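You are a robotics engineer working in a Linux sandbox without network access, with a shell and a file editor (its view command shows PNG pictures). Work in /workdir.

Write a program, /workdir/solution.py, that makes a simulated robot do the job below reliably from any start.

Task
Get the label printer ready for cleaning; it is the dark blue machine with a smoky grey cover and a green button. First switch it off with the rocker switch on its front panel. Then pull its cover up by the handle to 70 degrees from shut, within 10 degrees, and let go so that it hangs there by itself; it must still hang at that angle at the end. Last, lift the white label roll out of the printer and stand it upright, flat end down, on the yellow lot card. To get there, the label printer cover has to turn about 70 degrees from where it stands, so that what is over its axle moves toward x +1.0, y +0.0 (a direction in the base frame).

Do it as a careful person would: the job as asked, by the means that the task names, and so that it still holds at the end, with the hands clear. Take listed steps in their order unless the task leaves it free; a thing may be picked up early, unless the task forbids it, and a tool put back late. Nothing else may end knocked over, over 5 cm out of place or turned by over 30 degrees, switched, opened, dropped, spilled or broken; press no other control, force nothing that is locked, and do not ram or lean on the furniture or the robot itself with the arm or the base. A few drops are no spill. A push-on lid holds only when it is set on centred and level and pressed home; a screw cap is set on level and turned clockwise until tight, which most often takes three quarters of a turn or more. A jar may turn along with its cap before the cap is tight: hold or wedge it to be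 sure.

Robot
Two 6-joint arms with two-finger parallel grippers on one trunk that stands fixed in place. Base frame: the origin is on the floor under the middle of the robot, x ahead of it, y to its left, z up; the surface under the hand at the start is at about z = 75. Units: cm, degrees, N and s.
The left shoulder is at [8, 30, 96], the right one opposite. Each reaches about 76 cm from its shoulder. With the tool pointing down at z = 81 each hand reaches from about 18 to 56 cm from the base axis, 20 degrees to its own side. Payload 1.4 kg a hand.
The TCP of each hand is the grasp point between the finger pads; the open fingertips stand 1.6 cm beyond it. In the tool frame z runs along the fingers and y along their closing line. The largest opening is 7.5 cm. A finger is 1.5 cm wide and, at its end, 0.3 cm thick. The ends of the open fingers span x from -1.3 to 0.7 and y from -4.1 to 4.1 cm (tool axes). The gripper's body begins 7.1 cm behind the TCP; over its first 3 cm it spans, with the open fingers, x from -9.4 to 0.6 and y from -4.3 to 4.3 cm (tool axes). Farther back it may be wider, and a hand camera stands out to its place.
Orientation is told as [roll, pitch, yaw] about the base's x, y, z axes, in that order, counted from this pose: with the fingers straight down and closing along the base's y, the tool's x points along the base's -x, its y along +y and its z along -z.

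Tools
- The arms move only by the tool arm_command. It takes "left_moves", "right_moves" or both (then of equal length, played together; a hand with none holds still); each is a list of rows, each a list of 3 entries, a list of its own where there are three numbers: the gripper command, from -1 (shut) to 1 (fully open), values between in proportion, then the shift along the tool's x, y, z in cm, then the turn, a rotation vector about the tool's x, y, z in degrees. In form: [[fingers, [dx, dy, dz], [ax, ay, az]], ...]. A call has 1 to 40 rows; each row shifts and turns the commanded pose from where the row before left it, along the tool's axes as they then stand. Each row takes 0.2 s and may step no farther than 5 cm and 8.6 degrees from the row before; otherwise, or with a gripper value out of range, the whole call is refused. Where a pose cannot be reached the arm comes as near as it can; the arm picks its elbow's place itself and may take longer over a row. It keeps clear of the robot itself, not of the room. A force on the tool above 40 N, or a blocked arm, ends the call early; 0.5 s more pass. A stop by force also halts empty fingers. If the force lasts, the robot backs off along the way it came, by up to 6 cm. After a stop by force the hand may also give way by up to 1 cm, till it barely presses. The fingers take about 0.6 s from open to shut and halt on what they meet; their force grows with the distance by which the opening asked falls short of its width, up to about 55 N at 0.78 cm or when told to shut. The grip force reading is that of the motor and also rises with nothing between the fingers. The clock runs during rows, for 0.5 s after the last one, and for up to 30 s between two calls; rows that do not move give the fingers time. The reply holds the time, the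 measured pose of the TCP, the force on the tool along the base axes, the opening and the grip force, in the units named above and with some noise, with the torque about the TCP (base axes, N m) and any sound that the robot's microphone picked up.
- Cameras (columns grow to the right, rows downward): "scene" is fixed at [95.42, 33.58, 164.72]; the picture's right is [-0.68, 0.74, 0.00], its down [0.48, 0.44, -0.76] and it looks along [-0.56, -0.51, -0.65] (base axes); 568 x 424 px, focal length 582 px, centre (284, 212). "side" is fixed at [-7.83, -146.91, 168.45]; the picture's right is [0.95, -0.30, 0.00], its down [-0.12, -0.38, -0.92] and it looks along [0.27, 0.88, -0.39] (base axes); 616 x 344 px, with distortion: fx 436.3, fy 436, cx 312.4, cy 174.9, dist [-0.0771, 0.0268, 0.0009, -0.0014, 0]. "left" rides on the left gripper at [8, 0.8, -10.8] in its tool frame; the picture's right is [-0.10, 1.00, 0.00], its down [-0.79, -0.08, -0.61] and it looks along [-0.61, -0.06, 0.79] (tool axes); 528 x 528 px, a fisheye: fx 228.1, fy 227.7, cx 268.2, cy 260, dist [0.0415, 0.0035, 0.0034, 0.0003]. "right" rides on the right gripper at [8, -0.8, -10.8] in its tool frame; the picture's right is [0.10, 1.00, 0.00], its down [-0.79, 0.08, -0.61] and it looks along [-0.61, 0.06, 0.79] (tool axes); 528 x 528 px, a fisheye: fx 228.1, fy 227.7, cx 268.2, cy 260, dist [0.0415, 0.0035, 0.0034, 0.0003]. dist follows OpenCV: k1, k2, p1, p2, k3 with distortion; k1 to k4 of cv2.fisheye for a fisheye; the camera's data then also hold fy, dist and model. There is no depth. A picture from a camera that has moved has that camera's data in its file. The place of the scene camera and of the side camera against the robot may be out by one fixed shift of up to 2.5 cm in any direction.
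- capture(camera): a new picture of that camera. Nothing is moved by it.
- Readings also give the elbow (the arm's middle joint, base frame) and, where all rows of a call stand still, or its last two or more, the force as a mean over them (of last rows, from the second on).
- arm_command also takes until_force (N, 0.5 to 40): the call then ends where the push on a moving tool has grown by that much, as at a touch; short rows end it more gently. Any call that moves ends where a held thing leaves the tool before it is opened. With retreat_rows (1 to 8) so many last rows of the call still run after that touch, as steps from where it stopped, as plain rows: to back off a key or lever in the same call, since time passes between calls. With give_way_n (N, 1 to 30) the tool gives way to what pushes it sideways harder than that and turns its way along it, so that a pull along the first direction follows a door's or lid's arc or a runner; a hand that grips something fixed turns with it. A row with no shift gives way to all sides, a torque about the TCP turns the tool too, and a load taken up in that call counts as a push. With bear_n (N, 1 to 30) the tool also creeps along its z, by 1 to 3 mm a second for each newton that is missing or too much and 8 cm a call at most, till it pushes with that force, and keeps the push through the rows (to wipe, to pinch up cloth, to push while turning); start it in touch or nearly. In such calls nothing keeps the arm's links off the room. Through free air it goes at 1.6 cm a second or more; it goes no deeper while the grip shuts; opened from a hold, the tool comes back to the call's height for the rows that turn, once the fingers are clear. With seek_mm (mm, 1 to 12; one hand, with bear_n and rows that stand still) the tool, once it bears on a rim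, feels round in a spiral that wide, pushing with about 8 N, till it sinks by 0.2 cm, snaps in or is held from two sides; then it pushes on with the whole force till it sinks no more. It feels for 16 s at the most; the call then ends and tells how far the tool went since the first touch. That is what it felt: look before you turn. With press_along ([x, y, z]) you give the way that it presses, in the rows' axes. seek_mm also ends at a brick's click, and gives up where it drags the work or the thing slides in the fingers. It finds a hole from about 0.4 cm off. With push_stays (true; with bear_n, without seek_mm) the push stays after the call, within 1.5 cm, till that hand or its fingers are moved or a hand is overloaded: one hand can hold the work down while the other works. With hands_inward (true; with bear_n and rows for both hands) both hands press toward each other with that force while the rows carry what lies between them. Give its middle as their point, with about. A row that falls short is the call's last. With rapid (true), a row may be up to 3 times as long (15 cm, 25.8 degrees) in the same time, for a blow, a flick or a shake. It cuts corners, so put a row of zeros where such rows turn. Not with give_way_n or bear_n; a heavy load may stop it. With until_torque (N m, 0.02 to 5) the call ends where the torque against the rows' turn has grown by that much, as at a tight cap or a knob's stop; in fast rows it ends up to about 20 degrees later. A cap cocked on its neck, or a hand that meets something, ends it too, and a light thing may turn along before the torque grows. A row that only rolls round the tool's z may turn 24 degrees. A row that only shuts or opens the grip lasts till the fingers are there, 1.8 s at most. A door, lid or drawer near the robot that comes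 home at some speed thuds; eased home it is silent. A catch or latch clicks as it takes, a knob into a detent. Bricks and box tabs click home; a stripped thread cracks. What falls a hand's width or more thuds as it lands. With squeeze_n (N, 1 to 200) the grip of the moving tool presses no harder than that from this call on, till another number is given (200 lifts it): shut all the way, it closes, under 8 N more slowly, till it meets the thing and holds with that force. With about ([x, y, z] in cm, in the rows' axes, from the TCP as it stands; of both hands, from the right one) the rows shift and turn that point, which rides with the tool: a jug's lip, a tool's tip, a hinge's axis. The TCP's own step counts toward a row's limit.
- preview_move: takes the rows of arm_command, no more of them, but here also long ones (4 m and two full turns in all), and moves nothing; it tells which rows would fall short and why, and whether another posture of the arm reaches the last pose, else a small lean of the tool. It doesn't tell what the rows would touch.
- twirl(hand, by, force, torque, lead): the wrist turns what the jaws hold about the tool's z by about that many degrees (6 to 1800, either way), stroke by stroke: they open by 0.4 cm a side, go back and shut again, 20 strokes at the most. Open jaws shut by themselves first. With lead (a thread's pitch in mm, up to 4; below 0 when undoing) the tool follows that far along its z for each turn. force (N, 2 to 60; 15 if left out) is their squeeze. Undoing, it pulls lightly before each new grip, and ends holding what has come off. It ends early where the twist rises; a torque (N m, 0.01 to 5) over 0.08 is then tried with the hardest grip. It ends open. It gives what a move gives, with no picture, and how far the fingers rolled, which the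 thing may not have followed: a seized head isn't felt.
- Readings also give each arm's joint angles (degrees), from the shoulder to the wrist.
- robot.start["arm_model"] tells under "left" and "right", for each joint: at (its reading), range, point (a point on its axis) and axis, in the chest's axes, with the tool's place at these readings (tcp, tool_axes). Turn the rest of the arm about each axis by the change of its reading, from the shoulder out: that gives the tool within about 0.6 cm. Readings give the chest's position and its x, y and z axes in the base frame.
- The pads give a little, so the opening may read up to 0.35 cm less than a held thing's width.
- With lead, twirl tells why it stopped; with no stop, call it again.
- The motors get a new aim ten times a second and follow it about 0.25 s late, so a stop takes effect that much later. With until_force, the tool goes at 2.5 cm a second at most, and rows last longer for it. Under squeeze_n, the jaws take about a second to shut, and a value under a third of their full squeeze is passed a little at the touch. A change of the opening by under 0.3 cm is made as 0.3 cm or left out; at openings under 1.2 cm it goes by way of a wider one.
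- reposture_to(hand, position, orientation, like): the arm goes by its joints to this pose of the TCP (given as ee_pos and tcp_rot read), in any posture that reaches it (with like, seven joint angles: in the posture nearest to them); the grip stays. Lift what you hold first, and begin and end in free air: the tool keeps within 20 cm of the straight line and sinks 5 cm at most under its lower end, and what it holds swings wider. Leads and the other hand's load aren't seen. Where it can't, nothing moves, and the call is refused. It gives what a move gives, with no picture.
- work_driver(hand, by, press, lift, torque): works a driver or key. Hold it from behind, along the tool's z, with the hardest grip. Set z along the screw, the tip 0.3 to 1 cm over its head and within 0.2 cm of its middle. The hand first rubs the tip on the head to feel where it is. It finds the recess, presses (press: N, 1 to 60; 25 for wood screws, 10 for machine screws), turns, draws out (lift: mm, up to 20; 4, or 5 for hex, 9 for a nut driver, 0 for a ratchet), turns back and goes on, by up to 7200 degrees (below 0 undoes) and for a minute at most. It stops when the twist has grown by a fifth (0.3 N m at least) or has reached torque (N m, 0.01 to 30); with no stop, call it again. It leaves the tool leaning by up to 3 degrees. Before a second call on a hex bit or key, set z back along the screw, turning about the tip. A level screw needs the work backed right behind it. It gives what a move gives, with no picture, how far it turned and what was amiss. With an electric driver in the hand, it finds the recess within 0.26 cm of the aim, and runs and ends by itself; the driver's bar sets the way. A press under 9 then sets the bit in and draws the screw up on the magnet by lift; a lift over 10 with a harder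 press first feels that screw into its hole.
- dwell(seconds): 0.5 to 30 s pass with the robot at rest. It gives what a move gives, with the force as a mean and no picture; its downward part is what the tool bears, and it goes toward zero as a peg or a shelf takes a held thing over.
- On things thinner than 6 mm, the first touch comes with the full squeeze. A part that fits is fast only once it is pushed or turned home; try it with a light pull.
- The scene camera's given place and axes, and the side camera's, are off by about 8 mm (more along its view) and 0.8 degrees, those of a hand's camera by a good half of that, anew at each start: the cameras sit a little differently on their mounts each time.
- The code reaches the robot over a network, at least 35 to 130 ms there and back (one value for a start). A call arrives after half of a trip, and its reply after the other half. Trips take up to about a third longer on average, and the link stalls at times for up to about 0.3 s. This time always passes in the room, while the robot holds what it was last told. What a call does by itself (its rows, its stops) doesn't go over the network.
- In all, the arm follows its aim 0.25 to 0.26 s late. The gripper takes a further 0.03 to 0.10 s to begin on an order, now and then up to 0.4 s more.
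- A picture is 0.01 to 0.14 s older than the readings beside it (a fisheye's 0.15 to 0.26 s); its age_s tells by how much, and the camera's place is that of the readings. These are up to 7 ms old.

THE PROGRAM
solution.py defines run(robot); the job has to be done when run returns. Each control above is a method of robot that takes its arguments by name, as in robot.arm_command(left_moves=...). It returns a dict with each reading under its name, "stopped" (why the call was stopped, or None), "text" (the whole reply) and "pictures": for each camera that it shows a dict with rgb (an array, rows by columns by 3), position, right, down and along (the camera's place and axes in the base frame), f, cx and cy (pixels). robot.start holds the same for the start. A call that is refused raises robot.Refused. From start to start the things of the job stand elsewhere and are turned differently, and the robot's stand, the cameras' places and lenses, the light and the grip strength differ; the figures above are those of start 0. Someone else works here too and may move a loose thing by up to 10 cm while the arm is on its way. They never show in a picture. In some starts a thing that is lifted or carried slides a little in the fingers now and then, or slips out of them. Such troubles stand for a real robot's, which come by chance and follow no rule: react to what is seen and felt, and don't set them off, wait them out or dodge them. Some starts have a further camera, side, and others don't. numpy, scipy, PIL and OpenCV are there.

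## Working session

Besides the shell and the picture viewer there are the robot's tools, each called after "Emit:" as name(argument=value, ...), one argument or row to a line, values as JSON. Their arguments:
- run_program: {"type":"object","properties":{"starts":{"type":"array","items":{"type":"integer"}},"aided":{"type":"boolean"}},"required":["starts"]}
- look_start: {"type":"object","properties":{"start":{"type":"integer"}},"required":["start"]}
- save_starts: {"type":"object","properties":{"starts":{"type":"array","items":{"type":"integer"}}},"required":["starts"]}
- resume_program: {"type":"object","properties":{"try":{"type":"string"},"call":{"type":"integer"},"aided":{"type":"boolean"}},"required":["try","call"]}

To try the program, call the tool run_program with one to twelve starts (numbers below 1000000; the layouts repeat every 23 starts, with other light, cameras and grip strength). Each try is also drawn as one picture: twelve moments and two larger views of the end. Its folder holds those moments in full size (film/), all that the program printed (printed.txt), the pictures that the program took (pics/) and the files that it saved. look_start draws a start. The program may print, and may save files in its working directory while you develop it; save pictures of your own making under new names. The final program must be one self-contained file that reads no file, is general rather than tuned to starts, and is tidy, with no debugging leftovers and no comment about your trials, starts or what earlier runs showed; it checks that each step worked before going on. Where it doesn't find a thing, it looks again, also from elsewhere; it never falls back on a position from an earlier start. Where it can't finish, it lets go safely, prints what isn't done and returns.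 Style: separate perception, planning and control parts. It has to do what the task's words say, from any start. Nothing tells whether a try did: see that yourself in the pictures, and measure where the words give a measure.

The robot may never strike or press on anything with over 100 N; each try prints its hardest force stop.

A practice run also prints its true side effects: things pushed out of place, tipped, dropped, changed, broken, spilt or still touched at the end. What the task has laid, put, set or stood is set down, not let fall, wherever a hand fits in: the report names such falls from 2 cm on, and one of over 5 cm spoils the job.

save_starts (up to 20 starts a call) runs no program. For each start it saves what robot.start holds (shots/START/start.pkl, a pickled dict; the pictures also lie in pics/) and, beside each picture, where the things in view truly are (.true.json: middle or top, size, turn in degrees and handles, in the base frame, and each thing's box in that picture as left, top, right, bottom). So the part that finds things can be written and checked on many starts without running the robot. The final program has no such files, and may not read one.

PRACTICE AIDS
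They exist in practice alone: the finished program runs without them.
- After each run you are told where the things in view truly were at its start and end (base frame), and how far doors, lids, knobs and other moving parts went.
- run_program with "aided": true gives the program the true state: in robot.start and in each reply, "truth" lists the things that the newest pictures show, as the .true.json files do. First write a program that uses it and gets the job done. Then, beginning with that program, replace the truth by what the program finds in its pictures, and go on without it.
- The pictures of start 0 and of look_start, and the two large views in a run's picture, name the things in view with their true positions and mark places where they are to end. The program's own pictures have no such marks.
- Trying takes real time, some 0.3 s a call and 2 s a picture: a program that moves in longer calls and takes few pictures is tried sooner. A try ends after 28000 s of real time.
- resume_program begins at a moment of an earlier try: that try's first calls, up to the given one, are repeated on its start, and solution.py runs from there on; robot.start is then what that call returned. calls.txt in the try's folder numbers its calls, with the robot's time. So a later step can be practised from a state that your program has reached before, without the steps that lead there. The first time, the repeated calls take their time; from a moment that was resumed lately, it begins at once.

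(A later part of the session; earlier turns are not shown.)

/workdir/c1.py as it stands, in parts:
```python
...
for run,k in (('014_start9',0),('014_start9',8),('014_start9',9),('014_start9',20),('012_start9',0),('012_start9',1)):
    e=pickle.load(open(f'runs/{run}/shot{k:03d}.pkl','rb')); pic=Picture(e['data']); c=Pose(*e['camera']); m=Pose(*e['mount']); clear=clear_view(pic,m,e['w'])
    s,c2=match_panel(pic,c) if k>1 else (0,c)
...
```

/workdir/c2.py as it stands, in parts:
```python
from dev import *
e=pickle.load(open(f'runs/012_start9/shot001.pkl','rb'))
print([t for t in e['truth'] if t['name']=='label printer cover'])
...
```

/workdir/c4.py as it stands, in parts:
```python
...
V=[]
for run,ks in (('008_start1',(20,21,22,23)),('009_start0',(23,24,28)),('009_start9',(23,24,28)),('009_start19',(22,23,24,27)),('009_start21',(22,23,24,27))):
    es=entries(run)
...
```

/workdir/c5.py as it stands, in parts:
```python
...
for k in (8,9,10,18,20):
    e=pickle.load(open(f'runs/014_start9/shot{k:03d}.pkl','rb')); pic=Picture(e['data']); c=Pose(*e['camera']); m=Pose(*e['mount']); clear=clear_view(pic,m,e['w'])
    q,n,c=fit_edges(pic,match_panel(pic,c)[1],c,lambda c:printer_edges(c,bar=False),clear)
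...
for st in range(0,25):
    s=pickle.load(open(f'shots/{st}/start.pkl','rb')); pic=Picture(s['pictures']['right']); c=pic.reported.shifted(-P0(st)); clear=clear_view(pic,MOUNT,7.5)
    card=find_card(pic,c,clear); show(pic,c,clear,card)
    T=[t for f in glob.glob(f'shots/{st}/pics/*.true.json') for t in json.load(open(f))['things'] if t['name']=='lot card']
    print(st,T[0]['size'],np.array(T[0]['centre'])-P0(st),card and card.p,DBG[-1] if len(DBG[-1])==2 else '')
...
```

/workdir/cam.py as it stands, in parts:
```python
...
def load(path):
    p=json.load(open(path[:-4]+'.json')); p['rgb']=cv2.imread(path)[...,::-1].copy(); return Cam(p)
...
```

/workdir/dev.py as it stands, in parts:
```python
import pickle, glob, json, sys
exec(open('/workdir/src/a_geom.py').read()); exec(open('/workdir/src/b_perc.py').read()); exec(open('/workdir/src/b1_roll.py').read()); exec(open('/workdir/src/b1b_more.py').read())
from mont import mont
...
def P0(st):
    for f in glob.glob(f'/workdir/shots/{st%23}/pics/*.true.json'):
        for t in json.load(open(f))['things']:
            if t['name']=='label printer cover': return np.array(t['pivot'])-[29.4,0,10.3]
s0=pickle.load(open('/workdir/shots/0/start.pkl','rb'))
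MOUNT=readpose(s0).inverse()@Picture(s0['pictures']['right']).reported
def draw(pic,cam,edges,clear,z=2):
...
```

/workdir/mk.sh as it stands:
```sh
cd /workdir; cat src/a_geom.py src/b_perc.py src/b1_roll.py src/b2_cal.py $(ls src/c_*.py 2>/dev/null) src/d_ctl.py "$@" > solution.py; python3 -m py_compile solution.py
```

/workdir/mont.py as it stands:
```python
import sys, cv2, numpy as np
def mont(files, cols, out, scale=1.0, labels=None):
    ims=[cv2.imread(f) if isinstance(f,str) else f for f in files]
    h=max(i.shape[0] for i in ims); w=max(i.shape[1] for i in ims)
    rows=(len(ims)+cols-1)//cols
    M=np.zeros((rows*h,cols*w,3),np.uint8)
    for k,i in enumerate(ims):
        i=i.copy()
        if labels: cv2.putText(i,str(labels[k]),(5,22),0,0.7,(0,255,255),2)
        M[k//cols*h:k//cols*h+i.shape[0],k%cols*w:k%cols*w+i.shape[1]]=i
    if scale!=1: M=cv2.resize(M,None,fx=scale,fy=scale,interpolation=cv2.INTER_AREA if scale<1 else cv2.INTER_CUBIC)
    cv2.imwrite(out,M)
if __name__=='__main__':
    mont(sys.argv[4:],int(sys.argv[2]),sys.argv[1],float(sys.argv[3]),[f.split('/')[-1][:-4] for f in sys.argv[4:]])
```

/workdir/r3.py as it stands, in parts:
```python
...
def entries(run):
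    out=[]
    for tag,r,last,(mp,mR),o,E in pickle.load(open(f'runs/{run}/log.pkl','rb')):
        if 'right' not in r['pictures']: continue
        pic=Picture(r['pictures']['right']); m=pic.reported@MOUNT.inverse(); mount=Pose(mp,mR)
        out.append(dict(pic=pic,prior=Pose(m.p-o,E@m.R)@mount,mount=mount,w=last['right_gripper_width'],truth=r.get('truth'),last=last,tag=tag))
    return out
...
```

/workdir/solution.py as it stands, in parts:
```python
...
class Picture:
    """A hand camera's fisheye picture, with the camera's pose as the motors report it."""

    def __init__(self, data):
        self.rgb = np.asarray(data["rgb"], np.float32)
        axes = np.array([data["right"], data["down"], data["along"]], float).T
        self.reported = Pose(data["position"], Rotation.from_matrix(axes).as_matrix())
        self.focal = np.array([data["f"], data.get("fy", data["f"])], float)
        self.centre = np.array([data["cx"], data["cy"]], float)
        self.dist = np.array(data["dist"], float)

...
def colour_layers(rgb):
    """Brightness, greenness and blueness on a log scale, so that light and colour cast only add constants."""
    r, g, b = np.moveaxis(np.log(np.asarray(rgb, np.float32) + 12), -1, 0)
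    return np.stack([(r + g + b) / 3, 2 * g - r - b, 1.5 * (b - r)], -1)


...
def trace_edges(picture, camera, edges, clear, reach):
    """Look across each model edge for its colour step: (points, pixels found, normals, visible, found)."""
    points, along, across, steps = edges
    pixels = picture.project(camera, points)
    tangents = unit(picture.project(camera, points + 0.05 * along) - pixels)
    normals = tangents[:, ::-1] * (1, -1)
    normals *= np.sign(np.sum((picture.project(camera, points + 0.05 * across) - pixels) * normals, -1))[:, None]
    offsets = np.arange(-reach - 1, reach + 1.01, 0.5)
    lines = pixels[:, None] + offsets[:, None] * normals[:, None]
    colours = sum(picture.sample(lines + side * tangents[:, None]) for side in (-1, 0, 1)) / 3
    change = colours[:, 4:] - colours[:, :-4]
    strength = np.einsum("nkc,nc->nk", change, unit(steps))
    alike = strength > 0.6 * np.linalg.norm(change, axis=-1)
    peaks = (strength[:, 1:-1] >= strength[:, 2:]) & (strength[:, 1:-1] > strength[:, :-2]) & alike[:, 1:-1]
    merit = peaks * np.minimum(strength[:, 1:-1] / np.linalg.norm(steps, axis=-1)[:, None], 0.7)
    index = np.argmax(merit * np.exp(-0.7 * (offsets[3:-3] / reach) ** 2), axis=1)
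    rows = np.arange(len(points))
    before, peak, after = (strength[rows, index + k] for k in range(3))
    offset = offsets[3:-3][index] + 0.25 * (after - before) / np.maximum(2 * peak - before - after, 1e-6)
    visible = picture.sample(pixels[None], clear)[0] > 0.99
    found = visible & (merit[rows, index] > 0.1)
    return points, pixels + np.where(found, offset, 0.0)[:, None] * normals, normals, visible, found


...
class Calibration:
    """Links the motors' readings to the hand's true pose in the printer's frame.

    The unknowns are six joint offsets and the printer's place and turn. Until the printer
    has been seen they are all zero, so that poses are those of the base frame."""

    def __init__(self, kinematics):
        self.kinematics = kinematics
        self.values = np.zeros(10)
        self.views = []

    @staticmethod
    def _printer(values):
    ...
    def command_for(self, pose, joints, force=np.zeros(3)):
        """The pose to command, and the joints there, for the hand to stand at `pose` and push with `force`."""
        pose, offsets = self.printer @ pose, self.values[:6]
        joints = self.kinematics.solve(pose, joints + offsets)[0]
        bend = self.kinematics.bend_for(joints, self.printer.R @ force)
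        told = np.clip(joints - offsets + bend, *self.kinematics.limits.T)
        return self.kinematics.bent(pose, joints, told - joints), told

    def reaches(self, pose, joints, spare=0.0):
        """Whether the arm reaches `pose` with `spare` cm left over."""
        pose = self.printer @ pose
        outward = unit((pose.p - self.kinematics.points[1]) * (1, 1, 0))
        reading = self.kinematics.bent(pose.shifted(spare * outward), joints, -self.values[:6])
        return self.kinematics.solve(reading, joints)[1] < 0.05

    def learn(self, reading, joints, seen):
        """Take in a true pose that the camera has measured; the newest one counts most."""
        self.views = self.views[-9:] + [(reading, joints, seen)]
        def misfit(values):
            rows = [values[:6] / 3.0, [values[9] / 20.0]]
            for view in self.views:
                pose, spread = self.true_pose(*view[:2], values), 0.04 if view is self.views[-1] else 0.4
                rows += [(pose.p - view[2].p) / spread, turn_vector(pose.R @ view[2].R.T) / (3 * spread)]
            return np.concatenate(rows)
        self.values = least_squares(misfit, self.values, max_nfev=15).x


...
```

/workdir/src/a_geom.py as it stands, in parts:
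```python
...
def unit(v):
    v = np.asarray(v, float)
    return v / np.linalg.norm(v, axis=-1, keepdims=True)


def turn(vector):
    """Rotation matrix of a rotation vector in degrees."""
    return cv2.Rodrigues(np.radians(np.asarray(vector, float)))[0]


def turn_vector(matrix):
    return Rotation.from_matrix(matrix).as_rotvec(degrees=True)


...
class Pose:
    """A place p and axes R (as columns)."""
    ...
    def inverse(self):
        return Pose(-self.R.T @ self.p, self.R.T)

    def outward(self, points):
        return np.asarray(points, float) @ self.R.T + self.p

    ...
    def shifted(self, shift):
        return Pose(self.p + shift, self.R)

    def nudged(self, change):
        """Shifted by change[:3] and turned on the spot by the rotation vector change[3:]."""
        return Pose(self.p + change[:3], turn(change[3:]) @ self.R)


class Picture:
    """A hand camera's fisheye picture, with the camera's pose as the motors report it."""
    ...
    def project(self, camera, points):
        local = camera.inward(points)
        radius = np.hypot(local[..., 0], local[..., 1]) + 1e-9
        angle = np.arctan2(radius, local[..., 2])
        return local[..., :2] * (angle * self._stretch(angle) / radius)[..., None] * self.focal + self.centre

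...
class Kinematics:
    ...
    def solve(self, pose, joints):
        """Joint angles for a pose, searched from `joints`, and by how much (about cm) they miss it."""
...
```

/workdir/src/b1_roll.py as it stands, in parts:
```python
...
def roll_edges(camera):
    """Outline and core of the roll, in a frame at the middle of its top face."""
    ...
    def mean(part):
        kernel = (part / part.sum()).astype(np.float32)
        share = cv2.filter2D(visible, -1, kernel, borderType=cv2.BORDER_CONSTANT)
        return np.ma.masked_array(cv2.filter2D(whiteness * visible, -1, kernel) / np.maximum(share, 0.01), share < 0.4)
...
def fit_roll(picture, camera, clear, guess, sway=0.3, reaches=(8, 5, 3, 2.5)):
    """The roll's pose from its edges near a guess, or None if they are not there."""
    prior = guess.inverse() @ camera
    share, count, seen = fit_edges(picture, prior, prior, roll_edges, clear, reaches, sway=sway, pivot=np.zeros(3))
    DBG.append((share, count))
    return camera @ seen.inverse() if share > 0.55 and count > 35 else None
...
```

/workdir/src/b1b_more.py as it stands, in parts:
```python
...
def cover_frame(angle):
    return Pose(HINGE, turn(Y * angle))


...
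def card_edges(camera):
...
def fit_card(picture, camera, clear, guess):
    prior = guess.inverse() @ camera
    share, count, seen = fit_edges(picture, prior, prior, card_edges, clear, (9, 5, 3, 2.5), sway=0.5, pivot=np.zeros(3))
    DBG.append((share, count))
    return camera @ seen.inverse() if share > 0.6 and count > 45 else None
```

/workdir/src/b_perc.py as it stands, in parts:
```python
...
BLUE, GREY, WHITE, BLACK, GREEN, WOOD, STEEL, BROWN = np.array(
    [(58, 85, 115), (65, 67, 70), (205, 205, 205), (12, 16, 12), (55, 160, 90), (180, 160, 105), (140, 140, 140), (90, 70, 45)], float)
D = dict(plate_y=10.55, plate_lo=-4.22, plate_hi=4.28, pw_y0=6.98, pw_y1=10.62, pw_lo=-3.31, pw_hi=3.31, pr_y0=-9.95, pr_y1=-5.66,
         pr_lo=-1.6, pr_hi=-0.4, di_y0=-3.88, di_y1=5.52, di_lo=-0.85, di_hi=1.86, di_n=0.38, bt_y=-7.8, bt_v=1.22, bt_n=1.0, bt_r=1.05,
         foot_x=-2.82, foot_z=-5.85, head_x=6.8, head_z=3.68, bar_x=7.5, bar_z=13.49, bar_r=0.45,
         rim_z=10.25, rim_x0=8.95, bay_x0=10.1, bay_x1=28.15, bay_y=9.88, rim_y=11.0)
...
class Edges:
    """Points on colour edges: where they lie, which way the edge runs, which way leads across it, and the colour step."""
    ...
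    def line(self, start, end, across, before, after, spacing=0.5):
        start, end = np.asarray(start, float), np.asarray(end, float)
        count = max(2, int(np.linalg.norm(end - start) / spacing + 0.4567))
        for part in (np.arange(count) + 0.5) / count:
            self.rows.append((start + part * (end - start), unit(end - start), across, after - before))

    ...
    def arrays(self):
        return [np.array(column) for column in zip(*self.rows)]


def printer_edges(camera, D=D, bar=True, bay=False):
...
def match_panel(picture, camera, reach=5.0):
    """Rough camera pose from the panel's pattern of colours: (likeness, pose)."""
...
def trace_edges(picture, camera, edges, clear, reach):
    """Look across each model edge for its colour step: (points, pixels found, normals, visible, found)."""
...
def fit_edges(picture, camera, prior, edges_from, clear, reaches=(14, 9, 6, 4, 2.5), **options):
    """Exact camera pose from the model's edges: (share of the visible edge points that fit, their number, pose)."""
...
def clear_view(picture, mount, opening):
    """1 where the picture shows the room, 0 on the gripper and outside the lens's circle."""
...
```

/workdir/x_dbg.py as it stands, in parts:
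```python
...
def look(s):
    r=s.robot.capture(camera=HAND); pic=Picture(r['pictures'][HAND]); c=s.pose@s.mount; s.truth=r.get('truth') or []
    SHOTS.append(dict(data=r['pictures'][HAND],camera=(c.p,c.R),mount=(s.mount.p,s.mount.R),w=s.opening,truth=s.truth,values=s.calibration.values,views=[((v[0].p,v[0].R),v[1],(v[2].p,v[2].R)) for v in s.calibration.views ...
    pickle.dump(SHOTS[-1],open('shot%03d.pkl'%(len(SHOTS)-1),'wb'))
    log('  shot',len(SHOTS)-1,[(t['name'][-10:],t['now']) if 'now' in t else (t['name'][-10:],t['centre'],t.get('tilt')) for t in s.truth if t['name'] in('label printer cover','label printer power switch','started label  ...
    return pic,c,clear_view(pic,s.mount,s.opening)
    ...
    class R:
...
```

```bash
cd /workdir && cat > ba2.py <<'EOF'
from r3 import *
import dev,sys
def truth_of(T,P):
    o={}
    for t in T or []:
        if t['name']=='lot card': o['card']=Pose(np.array(t['centre'])*(1,1,0)+(0,0,75.06)-P,turn(Z*(t['yaw']+90)))
        if t['name']=='started label roll' and t.get('tilt',0)==0: o['roll']=np.array(t['centre'])+2.75*Z-P
        if t['name']=='label printer cover': o['ang']=t['now']
    return o
V=[]
for st in range(0,40):
    s=pickle.load(open(f'shots/{st}/start.pkl','rb')); pic=Picture(s['pictures']['right']); c=pic.reported.shifted(-P0(st))
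    T=[t for f in glob.glob(f'shots/{st}/pics/*.true.json') for t in json.load(open(f))['things']]
    V.append(dict(n=f's{st}',pic=pic,c=c,clear=clear_view(pic,MOUNT,7.5),**truth_of(T,P0(st))))
for run,st in (('008_start1',1),('009_start0',0),('009_start9',9),('009_start19',19),('009_start21',21)):
    es=entries(run)
    for k,e in enumerate(es):
        t=truth_of(e['truth'],P0(st))
        if k and 'ang' in t and (k<4 or k>len(es)-7 or (t['ang']<1 and e['w']>2)): V.append(dict(n=f'{run}:{k}',pic=e['pic'],c=e['prior'],clear=clear_view(e['pic'],e['mount'],e['w']),**t))
for run,ks in (('014_start9',(0,1,8,9,20)),('012_start9',(0,1,9))):
    for k in ks:
        e=pickle.load(open(f'runs/{run}/shot{k:03d}.pkl','rb')); pic=Picture(e['data']); t=truth_of(e['truth'],P0(9)); t.setdefault('ang',70.3)
        if k in (8,9) and run[2]=='4': t.pop('roll',0)
        V.append(dict(n=f'{run}:{k}',pic=pic,c=Pose(*e['camera']),clear=clear_view(pic,Pose(*e['mount']),e['w']),**t))
W=[]
for v in V:
    pic,c=v['pic'],v['c']; ed=lambda c:printer_edges(c,bar=v['ang']<1,bay=v['ang']>50 and c.p[2]>17)
    q,n,c2=fit_edges(pic,c,c,ed,v['clear'])
    if q<.85: q,n,c2=fit_edges(pic,match_panel(pic,c)[1],c,ed,v['clear'])
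    if q>.8 and n>110: v['c']=c2; W.append(v)
print(len(W),len(V)); pickle.dump([{k:(x.__dict__ if isinstance(x,(Pose,)) else x) for k,x in v.items() if k!='pic'} for v in W],open('/dev/null','wb'))
D.update(roll_r=3.6,core_r=2.11,card_w=7.6,card_l=12.7,hb=0.45,hx=-21.8,hz=3.2)
def moved(e,T): return [T.outward(e[0]),e[1]@T.R.T,e[2]@T.R.T,e[3]]
def edges(v,D,c,parts=False):
    E=[printer_edges(c,D,bar=v['ang']<1,bay=v['ang']>50 and v['c0'].p[2]>17)]
    dev.ROLL_RADIUS,dev.CORE_RADIUS,dev.CARD_SIZE=D['roll_r'],D['core_r'],np.array([D['card_w'],D['card_l']])
    if 'card' in v: E.append(moved(card_edges(c),v['card']))
    if 'roll' in v and v['ang']>50: T=Pose(v['roll']); E.append(moved(roll_edges(T.inverse()@c),T))
    if v['ang']>50:
        e=Edges(); mid=cover_frame(v['ang']).outward([D['hx'],0,D['hz']]); side=unit(np.cross(mid-c.p,Y))
        for s in (side,-side): e.line(mid+s*D['hb']-2.2*Y,mid+s*D['hb']+2.2*Y,s,GREY*.5,WHITE*.8,.3)
        E.append(e.arrays())
    return [np.concatenate(x) for x in zip(*E)]+([np.concatenate([[i]*len(e[0]) for i,e in enumerate(E)])] if parts else [])
fixed=['bt_y','bt_v','bt_n','bt_r','rim_y','hx','hz','card_w','card_l','bar_x','bar_z']+sys.argv[1:]
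keys=[k for k in D if k not in fixed]; D0=dict(D)
for v in W: v['c0']=v['c']
for it,reach in enumerate((8,8,6,4,3,2.5,2.5,2.5)):
    H=np.zeros((len(keys),)*2); g=np.zeros(len(keys)); back=[]; tot=[]
    for v in W:
        pic,c=v['pic'],v['c']; *E,part=edges(v,D,v['c0'],True); pts,pix,nor,vis,fo=trace_edges(pic,c,E,v['clear'],reach)
        f=lambda c,p: np.sum((pic.project(c,p[fo])-pix[fo])*nor[fo],-1)
        r=f(c,pts); Jc=np.array([(f(c.nudged(np.eye(6)[i]*1e-3),pts)-r)/1e-3 for i in range(6)]).T
        Jd=[]
        for k in keys:
            p=edges(v,{**D,k:D[k]+1e-4},v['c0'])[0]; Jd.append((f(c,p)-r)/1e-4 if len(p)==len(pts) else 0*r)
        Jd=np.array(Jd).T; w=1/(1+(r/(reach/4))**2)
        A=Jc.T@(w[:,None]*Jc)+1e-3*np.eye(6); B=Jc.T@(w[:,None]*Jd); a=Jc.T@(w*r); Ai=np.linalg.inv(A)
        H+=Jd.T@(w[:,None]*Jd)-B.T@Ai@B; g+=Jd.T@(w*r)-B.T@Ai@a; back.append((Ai,B,a)); tot.append((np.sum(np.abs(r)<1),vis.sum(),np.median(np.abs(r))))
    d0=np.array([D[k]-D0[k] for k in keys]); lam=4.0
    dd=-np.linalg.solve(H+lam*np.eye(len(keys)),g+lam*d0)
    for k,x in zip(keys,dd): D[k]+=x
    for v,(Ai,B,a) in zip(W,back): v['c']=v['c'].nudged(-Ai@(a+B@dd))
    tot=np.array(tot); print(it,tot[:,0].sum()/tot[:,1].sum(),tot[:,2].mean(),flush=True)
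print({k:(round(float(D0[k]),2),round(float(D[k]),2)) for k in keys})
print('camera change',np.mean([v['c'].p-v['c0'].p for v in W],0),np.mean([turn_vector(v['c'].R@v['c0'].R.T) for v in W],0))
pickle.dump(D,open('D2.pkl','wb'))
for v in W[-45:]:
    pic=v['pic']; ed=lambda c:printer_edges(c,D,bar=v['ang']<1,bay=v['ang']>50 and c.p[2]>17)
    q,n,c=fit_edges(pic,v['c'],v['c'],ed,v['clear'],(4,2.5)); o=''
    if 'roll' in v and v['ang']>50:
        r=fit_roll(pic,c,v['clear'],Pose(v['roll'])); o+=' roll %s'%(r and r.p-v['roll'])
    if 'card' in v:
        r=fit_card(pic,c,v['clear'],v['card']); o+=' card %s'%(r and r.p-v['card'].p) if r else ''
    print(v['n'],'%.2f %d'%(q,n),c.p.round(),c.p-v['c'].p,turn_vector(c.R@v['c'].R.T).round(1),o)
EOF
time python3 ba2.py
```

```text
97 103
0 0.7836169143513533 0.2798342748329006
1 0.8711616920764441 0.25708918233270267
2 0.9088343514450041 0.23653154845119911
3 0.9261785714285714 0.21672252465705247
4 0.9319958590654339 0.2016395287982704
5 0.9359235077954975 0.1928605666006115
6 0.9350260323800015 0.18633634926394765
7 0.933143162774113 0.1849258694490431
{'plate_y': (10.55, 10.52), 'plate_lo': (-4.22, -4.35), 'plate_hi': (4.28, 4.23), 'pw_y0': (6.98, 7.05), 'pw_y1': (10.62, 10.72), 'pw_lo': (-3.31, -3.46), 'pw_hi': (3.31, 3.26), 'pr_y0': (-9.95, -9.95), 'pr_y1': (-5.66, -5.64), 'pr_lo': (-1.6, -1.69), 'pr_hi': (-0.4, -0.39), 'di_y0': (-3.88, -3.86), 'di_y1': (5.52, 5.58), 'di_lo': (-0.85, -0.93), 'di_hi': (1.86, 1.81), 'di_n': (0.38, 0.42), 'foot_x': (-2.82, -2.94), 'foot_z': (-5.85, -6.05), 'head_x': (6.8, 6.84), 'head_z': (3.68, 3.48), 'bar_r': (0.45, 0.44), 'rim_z': (10.25, 9.99), 'rim_x0': (8.95, 9.15), 'bay_x0': (10.1, 10.31), 'bay_x1': (28.15, 27.8), 'bay_y': (9.88, 9.87), 'roll_r': (3.6, 3.63), 'core_r': (2.11, 2.06),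 'hb': (0.45, 0.44)}
camera change [0.18 0.03 0.37] [-0.1   1.07 -0.04]
009_start0:24 0.96 291 [-19.  -1.  27.] [-0.02  0.15  0.02] [-0.2 -0.  -0.2]  roll [-0.05 -0.08  0.02]
009_start0:25 0.96 328 [-15.  -1.  28.] [-0.01  0.13  0.02] [-0.2  0.  -0.1]  roll [ 0.06 -0.02 -0.05]
009_start0:26 0.94 236 [-8. -1. 24.] [0.03 0.12 0.03] [-0.2  0.1 -0.2]  roll [-0.02 -0.03 -0.03]
009_start0:27 0.87 141 [-2. -4. 19.] [0.01 0.01 0.01] [-0.   0.1 -0.1]  roll [-0.07 -0.1   0.02]
009_start0:28 0.90 209 [ 3.  7. 28.] [-0.19 -0.23  0.07] [ 0.5 -0.4  0. ]  roll [-0.08 -0.08  0.21]
009_start0:29 0.96 323 [-15.  -1.  28.] [0.01 0.09 0.02] [-0.1  0.  -0.1]  roll [ 0.1  -0.   -0.06]
009_start9:1 1.00 221 [-21.   0.  25.] [0. 0. 0.] [-0.  0.  0.] 
009_start9:2 1.00 225 [-17.   8.  10.] [0. 0. 0.] [-0.  0. -0.] 
009_start9:3 0.97 199 [-14.   9.   8.] [ 0.    0.   -0.01] [-0. -0. -0.] 
009_start9:12 0.99 203 [-11.   8.  21.] [ 0.    0.01 -0.  ] [-0.  0. -0.] 
009_start9:13 0.93 178 [-6.  9. 18.] [-0.    0.   -0.01] [-0. -0.  0.] 
009_start9:24 0.97 315 [-20.   1.  26.] [-0.02  0.15  0.  ] [-0.2 -0.  -0.2]  roll [ 0.15 -0.11 -0.02]
009_start9:25 0.97 336 [-16.   0.  29.] [0.01 0.08 0.02] [-0.1  0.  -0.1]  roll [ 0.03 -0.08 -0.  ]
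009_start9:26 0.94 235 [-8. -1. 24.] [-0.    0.04  0.04] [-0.1  0.  -0.2]  roll [ 0.03 -0.1  -0.  ]
009_start9:27 0.84 148 [-2. -5. 20.] [-0.01  0.06  0.04] [-0.1  0.1 -0.2]  roll [-0.   -0.08 -0.  ]
009_start9:28 0.93 222 [ 4.  6. 30.] [-0.14 -0.29  0.05] [ 0.6 -0.3 -0. ]  roll [-0.08 -0.1   0.04]
009_start9:29 0.97 328 [-14.  -0.  28.] [0.   0.03 0.02] [-0.   0.  -0.1]  roll [ 0.11 -0.06 -0.07]
009_start19:1 1.00 223 [-20.  -0.  25.] [-0. -0.  0.] [-0.  0.  0.] 
009_start19:2 0.99 224 [-15.   8.  10.] [0. 0. 0.] [-0.  0. -0.] 
009_start19:3 0.95 186 [-12.   8.   7.] [ 0.    0.   -0.01] [-0. -0. -0.] 
009_start19:10 0.97 193 [-9.  8. 20.] [ 0.    0.01 -0.  ] [-0. -0. -0.] 
009_start19:11 0.86 138 [-5.  7. 17.] [ 0. -0.  0.] [ 0.  0. -0.] 
009_start19:23 0.98 272 [-18.  -0.  26.] [-0.04  0.08 -0.  ] [-0.1 -0.1 -0.1]  roll [-0.31 -0.03  0.21]
009_start19:24 0.98 334 [-14.  -1.  28.] [-0.04  0.06  0.  ] [-0.1 -0.1 -0.1]  roll [-0.3  -0.05  0.19]
009_start19:25 0.92 200 [-6. -1. 24.] [-0.02  0.01  0.01] [-0. -0. -0.]  roll [-0.19 -0.03  0.15]
009_start19:26 0.90 129 [-0. -4. 19.] [ 0.01 -0.19 -0.03] [ 0.1 -0.1  0.1]  roll [ 0.02 -0.13  0.02]
009_start19:27 0.93 211 [ 4.  6. 28.] [-0.07 -0.1   0.04] [ 0.2 -0.2 -0. ]  roll [-0.07 -0.02  0.11]
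009_start19:28 0.98 330 [-13.  -1.  28.] [-0.07  0.07 -0.01] [-0.1 -0.1 -0.1]  roll [-0.31 -0.04  0.21]
009_start21:1 1.00 224 [-20.  -1.  25.] [-0.   -0.01 -0.  ] [ 0. -0.  0.] 
009_start21:2 0.99 227 [-16.   7.  10.] [0. 0. 0.] [-0.  0. -0.] 
009_start21:3 0.96 196 [-13.   8.   7.] [ 0.    0.   -0.01] [-0. -0. -0.] 
009_start21:11 0.95 199 [-9.  9. 19.] [-0.  0. -0.] [-0. -0. -0.] 
009_start21:12 0.92 168 [-6.  8. 18.] [-0.01  0.   -0.01] [-0. -0. -0.] 
009_start21:23 0.95 300 [-19.  -1.  27.] [0.02 0.12 0.05] [-0.1  0.1 -0.1]  roll [ 0.19 -0.02 -0.12]
009_start21:24 0.98 335 [-15.  -1.  28.] [0.05 0.07 0.02] [-0.1  0.1 -0.1]  roll [ 0.17  0.   -0.15]
009_start21:25 0.92 212 [-7. -1. 24.] [0.05 0.05 0.04] [-0.1  0.1 -0.1]  roll [-0.03 -0.05 -0.03]
009_start21:26 0.93 150 [-2. -5. 19.] [ 0.06 -0.11 -0.03] [0.1 0.1 0.1]  roll [ 0.03 -0.1  -0.04]
009_start21:27 0.92 214 [ 3.  6. 28.] [-0.16 -0.37  0.12] [ 0.8 -0.3  0.1]  roll [-0.01 -0.13  0.17]
009_start21:28 0.97 325 [-14.  -1.  28.] [0.03 0.1  0.01] [-0.2  0.1 -0.1]  roll [ 0.11  0.02 -0.12]
014_start9:0 0.92 238 [-9. -2. 24.] [ 0.01 -0.02  0.04] [ 0.   0.1 -0.1]  roll [ 0.03 -0.05 -0.01]
014_start9:8 0.93 200 [-21.  -9.  17.] [ 0.03 -0.19 -0.04] [ 0.2 -0.1  0.3]  card [-0.01 -0.09 -0.07]
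014_start9:9 0.99 213 [-28. -12.   9.] [-0.3  -0.17  0.02] [-0.1 -0.2  0. ]  card [-0.19 -0.06 -0.26]
014_start9:20 0.99 213 [-30. -15.  14.] [-0.39  0.16  0.06] [-0.2 -0.2 -0.4]  roll [-0.21  0.22 -0.12]
012_start9:0 0.94 171 [-5. -3. 24.] [0.01 0.06 0.03] [-0.1  0.1 -0.1]  roll [-0.02 -0.05 -0.01]
012_start9:1 0.94 220 [ 3.  7. 28.] [-0.14 -0.33  0.11] [ 0.7 -0.3 -0. ]  roll [-0.06 -0.12  0.13]
real	1m19.125s
user	1m18.816s
sys	0m0.600s
```

```bash
cd /workdir && python3 - <<'EOF'
import pickle,re
D=pickle.load(open('D2.pkl','rb'))
s=open('src/b_perc.py').read()
for k,v in D.items(): s=re.sub(r'\b%s=-?[0-9.]+'%k,'%s=%.2f'%(k,v),s)
open('src/b_perc.py','w').write(s)
EOF
sed -i 's/^for v in W\[-45:\]:/for v in W[-6:]:/' ba2.py; python3 ba2.py
```

```text
98 103
0 0.898758796279925 0.20828935813919455
1 0.9176008770378753 0.21495609920416195
2 0.9239691633071646 0.22004037306561328
3 0.9318856981185457 0.2102340786835355
4 0.9340099727693886 0.19901832781884754
5 0.933427611808379 0.1921314272095717
6 0.9320841435389783 0.18662616662519282
7 0.9313770549761358 0.1846106882202129
{'plate_y': (10.52, 10.49), 'plate_lo': (-4.35, -4.35), 'plate_hi': (4.23, 4.23), 'pw_y0': (7.05, 7.05), 'pw_y1': (10.72, 10.73), 'pw_lo': (-3.46, -3.45), 'pw_hi': (3.26, 3.26), 'pr_y0': (-9.95, -9.95), 'pr_y1': (-5.64, -5.63), 'pr_lo': (-1.69, -1.69), 'pr_hi': (-0.39, -0.38), 'di_y0': (-3.86, -3.86), 'di_y1': (5.58, 5.59), 'di_lo': (-0.93, -0.93), 'di_hi': (1.81, 1.81), 'di_n': (0.42, 0.42), 'foot_x': (-2.94, -2.94), 'foot_z': (-6.05, -6.05), 'head_x': (6.84, 6.84), 'head_z': (3.48, 3.48), 'bar_r': (0.44, 0.44), 'rim_z': (9.99, 10.0), 'rim_x0': (9.15, 9.15), 'bay_x0': (10.31, 10.31), 'bay_x1': (27.8, 27.8), 'bay_y': (9.87, 9.87), 'roll_r': (3.6, 3.63), 'core_r': (2.11, 2.06), 'hb': (0.45, 0.44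)}
camera change [ 0.04 -0.02 -0.  ] [0.04 0.06 0.07]
014_start9:0 0.92 238 [-9. -1. 24.] [ 0.01 -0.02  0.04] [ 0.   0.1 -0.1]  roll [ 0.03 -0.05 -0.01]
014_start9:8 0.93 200 [-21.  -9.  17.] [ 0.03 -0.17 -0.03] [ 0.1 -0.   0.3]  card [-0.02 -0.08 -0.06]
014_start9:9 0.98 212 [-28. -12.   9.] [-0.32 -0.13  0.03] [-0.2 -0.2 -0. ]  card [-0.2  -0.05 -0.25]
014_start9:20 0.99 213 [-30. -15.  14.] [-0.39  0.18  0.06] [-0.2 -0.2 -0.5]  roll [-0.22  0.23 -0.11]
012_start9:0 0.94 171 [-5. -3. 24.] [0.02 0.05 0.03] [-0.1  0.1 -0.1]  roll [-0.02 -0.05 -0.01]
012_start9:1 0.94 220 [ 3.  7. 28.] [-0.15 -0.33  0.11] [ 0.7 -0.3  0. ]  roll [-0.06 -0.13  0.13]
```

```bash
cd /workdir && mkdir -p fin && cat > fin/1_geom.py <<'EOF'
"""Gets the label printer ready for cleaning: switch off, cover up, label roll onto the lot card.

The right arm does the work and sees with its hand camera. The motors' readings are off by some
degrees, so the hand's true pose is measured against the printer's edges before each fine move.
Units are cm, degrees and N.
"""

import cv2
import numpy as np
from scipy.optimize import least_squares
from scipy.spatial.transform import Rotation

# ==================================================================================================
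# Geometry
# ==================================================================================================

X, Y, Z = np.eye(3)
NONE = np.zeros(3)
TOOL_DOWN = np.diag([-1.0, 1.0, -1.0])


def unit(vector):
    vector = np.asarray(vector, float)
    return vector / np.linalg.norm(vector, axis=-1, keepdims=True)


def turn(vector):
    """Rotation matrix of a rotation vector in degrees."""
    return cv2.Rodrigues(np.radians(np.asarray(vector, float)))[0]


def turn_vector(matrix):
    return Rotation.from_matrix(matrix).as_rotvec(degrees=True)


def attitude(dip, heading=0.0, twist=0.0):
    """Tool axes with the fingers `dip` degrees below level, aimed `heading` degrees left of x."""
    return turn(Z * heading) @ turn(Y * (dip - 90.0)) @ TOOL_DOWN @ turn(Z * twist)


def bearing(vector):
    return np.degrees(np.arctan2(vector[1], vector[0]))


class Pose:
    """A place p and axes R (as columns)."""

    def __init__(self, p, R=np.eye(3)):
        self.p = np.array(p, float)
        self.R = np.array(R, float)

    @classmethod
    def from_axes(cls, p, axes):
        return cls(p, Rotation.from_matrix(np.array(axes, float).T).as_matrix())

    def __matmul__(self, other):
        return Pose(self.p + self.R @ other.p, self.R @ other.R)

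    def inverse(self):
        return Pose(-self.R.T @ self.p, self.R.T)

    def outward(self, points):
        return np.asarray(points, float) @ self.R.T + self.p

    def inward(self, points):
        return (np.asarray(points, float) - self.p) @ self.R

    def shifted(self, shift):
        return Pose(self.p + shift, self.R)

    def backed(self, distance):
        """Drawn back along its own z."""
        return self.shifted(-distance * self.R[:, 2])

    def nudged(self, change):
        """Shifted by change[:3] and turned on the spot by the rotation vector change[3:]."""
        return Pose(self.p + change[:3], turn(change[3:]) @ self.R)

    def toward(self, other, part):
        return self.nudged(part * np.concatenate([other.p - self.p, turn_vector(other.R @ self.R.T)]))


class Kinematics:
    """One arm's joints as the robot describes them, in the base frame."""

    STIFFNESS = np.array([80.0, 80.0, 80.0, 10.0, 10.0, 10.0])  # N m per radian

    def __init__(self, start, side):
        model = start["arm_model"][side]
        chest = Pose.from_axes(start["chest position"], start["chest axes"])
        self.used = [i for i, axis in enumerate(model["axis"]) if np.linalg.norm(axis) > 0.5]
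        self.home = np.array(model["at"], float)[self.used]
        self.limits = np.array(model["range"], float)[self.used]
        self.points = chest.outward(np.array(model["point"])[self.used])
        self.axes = unit(np.array(model["axis"])[self.used]) @ chest.R.T
        self.tool = chest @ Pose.from_axes(model["tcp"], model["tool_axes"])

    def forward(self, joints):
        """The tool's pose and its Jacobian (cm and radians per radian)."""
        link, points, axes = Pose(NONE), [], []
        for point, axis, change in zip(self.points, self.axes, joints - self.home):
            points.append(link.outward(point))
            axes.append(link.R @ axis)
            swing = turn(axis * change)
            link = link @ Pose(point - swing @ point, swing)
        tool = link @ self.tool
        return tool, np.vstack([np.cross(axes, tool.p - np.array(points)).T, np.array(axes).T])

    def solve(self, pose, joints):
        """Joint angles for a pose, searched from `joints`, and by how much (about cm) they miss it."""
        weights = np.array([1, 1, 1, 20, 20, 20])
        for _ in range(40):
            tool, jacobian = self.forward(joints)
            miss = weights * np.concatenate([pose.p - tool.p, np.radians(turn_vector(pose.R @ tool.R.T))])
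            if np.linalg.norm(miss) < 0.005:
                break
            jacobian = jacobian * weights[:, None]
            step = np.degrees(np.linalg.solve(jacobian.T @ jacobian + 0.5 * np.eye(6), jacobian.T @ miss))
            joints = np.clip(joints + step / max(1.0, np.abs(step).max() / 20), *self.limits.T)
        return joints, np.linalg.norm(miss)

    def bent(self, pose, joints, change):
        """Where `pose`, reached at `joints`, gets to when the joints turn on by `change`."""
        return pose @ self.forward(joints)[0].inverse() @ self.forward(joints + change)[0]

    def bend_for(self, joints, force):
        """How far the soft joints must be told to go beyond `joints` for the tool to push with `force`."""
        return np.degrees(self.forward(joints)[1][:3].T @ force / 100 / self.STIFFNESS)


# ==================================================================================================
# Shapes of the things
# ==================================================================================================

# The printer's frame lies in the middle of its sloping front panel: x into the machine, y left, z up.
SLOPE, FACING = np.array([0.643, 0.0, 0.766]), np.array([-0.766, 0.0, 0.643])

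# Parts of the panel, as a range leftward and a range up the slope.
PLATE = (-10.5, 10.5), (-4.35, 4.23)
SWITCH_LABEL = (7.05, 10.73), (-3.45, 3.26)
SWITCH = (7.9, 9.7), (-1.2, 1.2)
BUTTON_LABEL = (-9.95, -5.63), (-1.69, -0.38)
BUTTON = (-8.8, -6.8), (0.2, 2.2)
DISPLAY = (-3.86, 5.59), (-0.93, 1.81)
DISPLAY_OUT, BUTTON_OUT = 0.42, 1.0

# The body: its lower front edge, the foot of the print head, and the bay that holds the roll.
FOOT, HEAD = np.array([-2.94, 0.0, -6.05]), np.array([6.84, 0.0, 3.48])
RIM_FRONT, RIM_HEIGHT = 9.15, 10.0
BAY_FRONT, BAY_BACK, BAY_SIDE, BAY_FLOOR = 10.31, 27.8, 9.87, 3.4
TABLE = -6.35
TABLE_IN_BASE = 75.0

# The cover: the middle of its U-shaped handle's bar is given from the hinge, with the cover shut.
HINGE, HANDLE = np.array([29.4, 0.0, 10.3]), np.array([-21.8, 0.0, 3.2])
BAR_RADIUS, HANDLE_SPAN, HANDLE_BEND, HANDLE_RISE = 0.44, 3.5, 1.0, 45.0
COVER_GOAL = 70.0

# The roll's frame lies in the middle of its top face.
ROLL_RADIUS, CORE_RADIUS, ROLL_HEIGHT = 3.63, 2.06, 5.5
CARD_SIZE = np.array([7.6, 12.7])

BLUE, GREY, BLACK = np.array([(58, 85, 115), (65, 67, 70), (12, 16, 12)], float)
WHITE, STEEL, GREEN = np.array([(205, 205, 205), (140, 140, 140), (55, 160, 90)], float)
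WOOD, BROWN, YELLOW = np.array([(180, 160, 105), (90, 70, 45), (180, 160, 55)], float)

# The gripper, in the tool frame. A finger's y counts outward from its pad; pairs of corners form its edges.
FULL_OPENING = 7.5
FINGERTIP = np.array([0.62, 0.16, 1.6])
FINGER = np.array([(0.7, 0.0, 1.6), (0.6, 0.0, -6.5), (0.7, 0.3, 1.6), (0.0, 2.6, -5.7),
                   (-0.8, 0.0, 1.6), (-7.0, 0.0, -6.5), (-0.8, 0.3, 1.6), (-7.0, 2.6, -6.5)])
FINGER_WIDTH = 1.5


def on_panel(left, up, out=0.0):
    return np.multiply.outer(left, Y) + np.multiply.outer(up, SLOPE) + np.multiply.outer(out, FACING)


def cover_frame(angle):
    return Pose(HINGE, turn(Y * angle))


def on_both_fingers(points, opening):
    return np.array([(points + Y * opening / 2) * (1, side, 1) for side in (1, -1)])


def box_corners(xs, ys, zs):
    return np.array([(x, y, z) for x in xs for y in ys for z in zs], float)


def roll_hull(margin=0.0):
    rim = np.array([turn(Z * angle)[:, 0] for angle in range(0, 360, 15)]) * (ROLL_RADIUS + margin)
    return np.vstack([rim + margin * Z, rim - (ROLL_HEIGHT + margin) * Z])
EOF
cat > fin/2_perc.py <<'EOF'


# ==================================================================================================
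# Perception
# ==================================================================================================

class Picture:
    """A hand camera's fisheye picture, with the camera's pose as the motors report it."""

    def __init__(self, data):
        self.rgb = np.asarray(data["rgb"], np.float32)
        self.reported = Pose.from_axes(data["position"], [data["right"], data["down"], data["along"]])
        self.focal = np.array([data["f"], data.get("fy", data["f"])], float)
        self.centre = np.array([data["cx"], data["cy"]], float)
        self.dist = np.array(data["dist"], float)

    def _stretch(self, angle):
        square, k = angle * angle, self.dist
        return 1 + square * (k[0] + square * (k[1] + square * (k[2] + square * k[3])))

    def project(self, camera, points):
        local = camera.inward(points)
        radius = np.hypot(local[..., 0], local[..., 1]) + 1e-9
        angle = np.arctan2(radius, local[..., 2])
        return local[..., :2] * (angle * self._stretch(angle) / radius)[..., None] * self.focal + self.centre

    def ray(self, camera, pixel):
        flat = (np.asarray(pixel, float) - self.centre) / self.focal
        angle = radius = np.linalg.norm(flat) + 1e-9
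        for _ in range(6):
            angle = radius / self._stretch(angle)
        return camera.R @ np.append(flat * np.sin(angle) / radius, np.cos(angle))


def sample(layer, pixels):
    """Values of a picture's layer at a 2-D array of pixel places."""
    pixels = np.asarray(pixels, np.float32)
    return cv2.remap(layer, pixels[..., 0], pixels[..., 1], cv2.INTER_LINEAR)


def colour_layers(rgb):
    """Brightness, greenness and blueness on a log scale, so that light and colour cast only add constants."""
    red, green, blue = np.moveaxis(np.log(np.asarray(rgb, np.float32) + 12), -1, 0)
    return np.stack([(red + green + blue) / 3, 2 * green - red - blue, 1.5 * (blue - red)], -1)


class View:
    """A picture, the camera's pose for it, and a layer that is 1 where nothing hides the room."""

    def __init__(self, picture, camera, clear):
        self.picture, self.camera, self.clear = picture, camera, clear

    @classmethod
    def past_gripper(cls, picture, mount, opening):
        """The view in the tool's frame, without the gripper and the corners outside the lens's circle."""
        clear = np.zeros(picture.rgb.shape[:2], np.float32)
        cv2.circle(clear, (clear.shape[1] // 2, clear.shape[0] // 2), int(0.482 * min(clear.shape)), 1, -1)
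        body = np.vstack([box_corners((-9.4, -0.4), (-4.6, 4.6), (-6.3, -10)), box_corners((-1,), (-4, 4), (-22,))])
        return cls(picture, mount, clear).without(body, *on_both_fingers(FINGER, opening))

    def without(self, *hulls):
        """The view less what lies behind these convex bodies."""
        clear = self.clear.copy()
        for hull in hulls:
            outline = cv2.convexHull(self.pixels(hull).round().astype(np.int32))
            cv2.fillConvexPoly(clear, outline, 0)
            cv2.polylines(clear, [outline], True, 0, 9)
        return View(self.picture, self.camera, clear)

    def seen_from(self, camera):
        return View(self.picture, camera, self.clear)

    def pixels(self, points):
        return self.picture.project(self.camera, points)

    def colours(self, grid):
        return sample(self.picture.rgb, self.pixels(grid))

    def shows(self, grid):
        return sample(self.clear, self.pixels(grid)) > 0.99


def level_grid(xs, ys, height, step):
    return np.stack(np.meshgrid(np.arange(*xs, step), np.arange(*ys, step), [height], indexing="ij"), -1)[:, :, 0]


def best_match(image, pattern, weight):
    """The highest correlation of a pattern in an image, and its (column, row)."""
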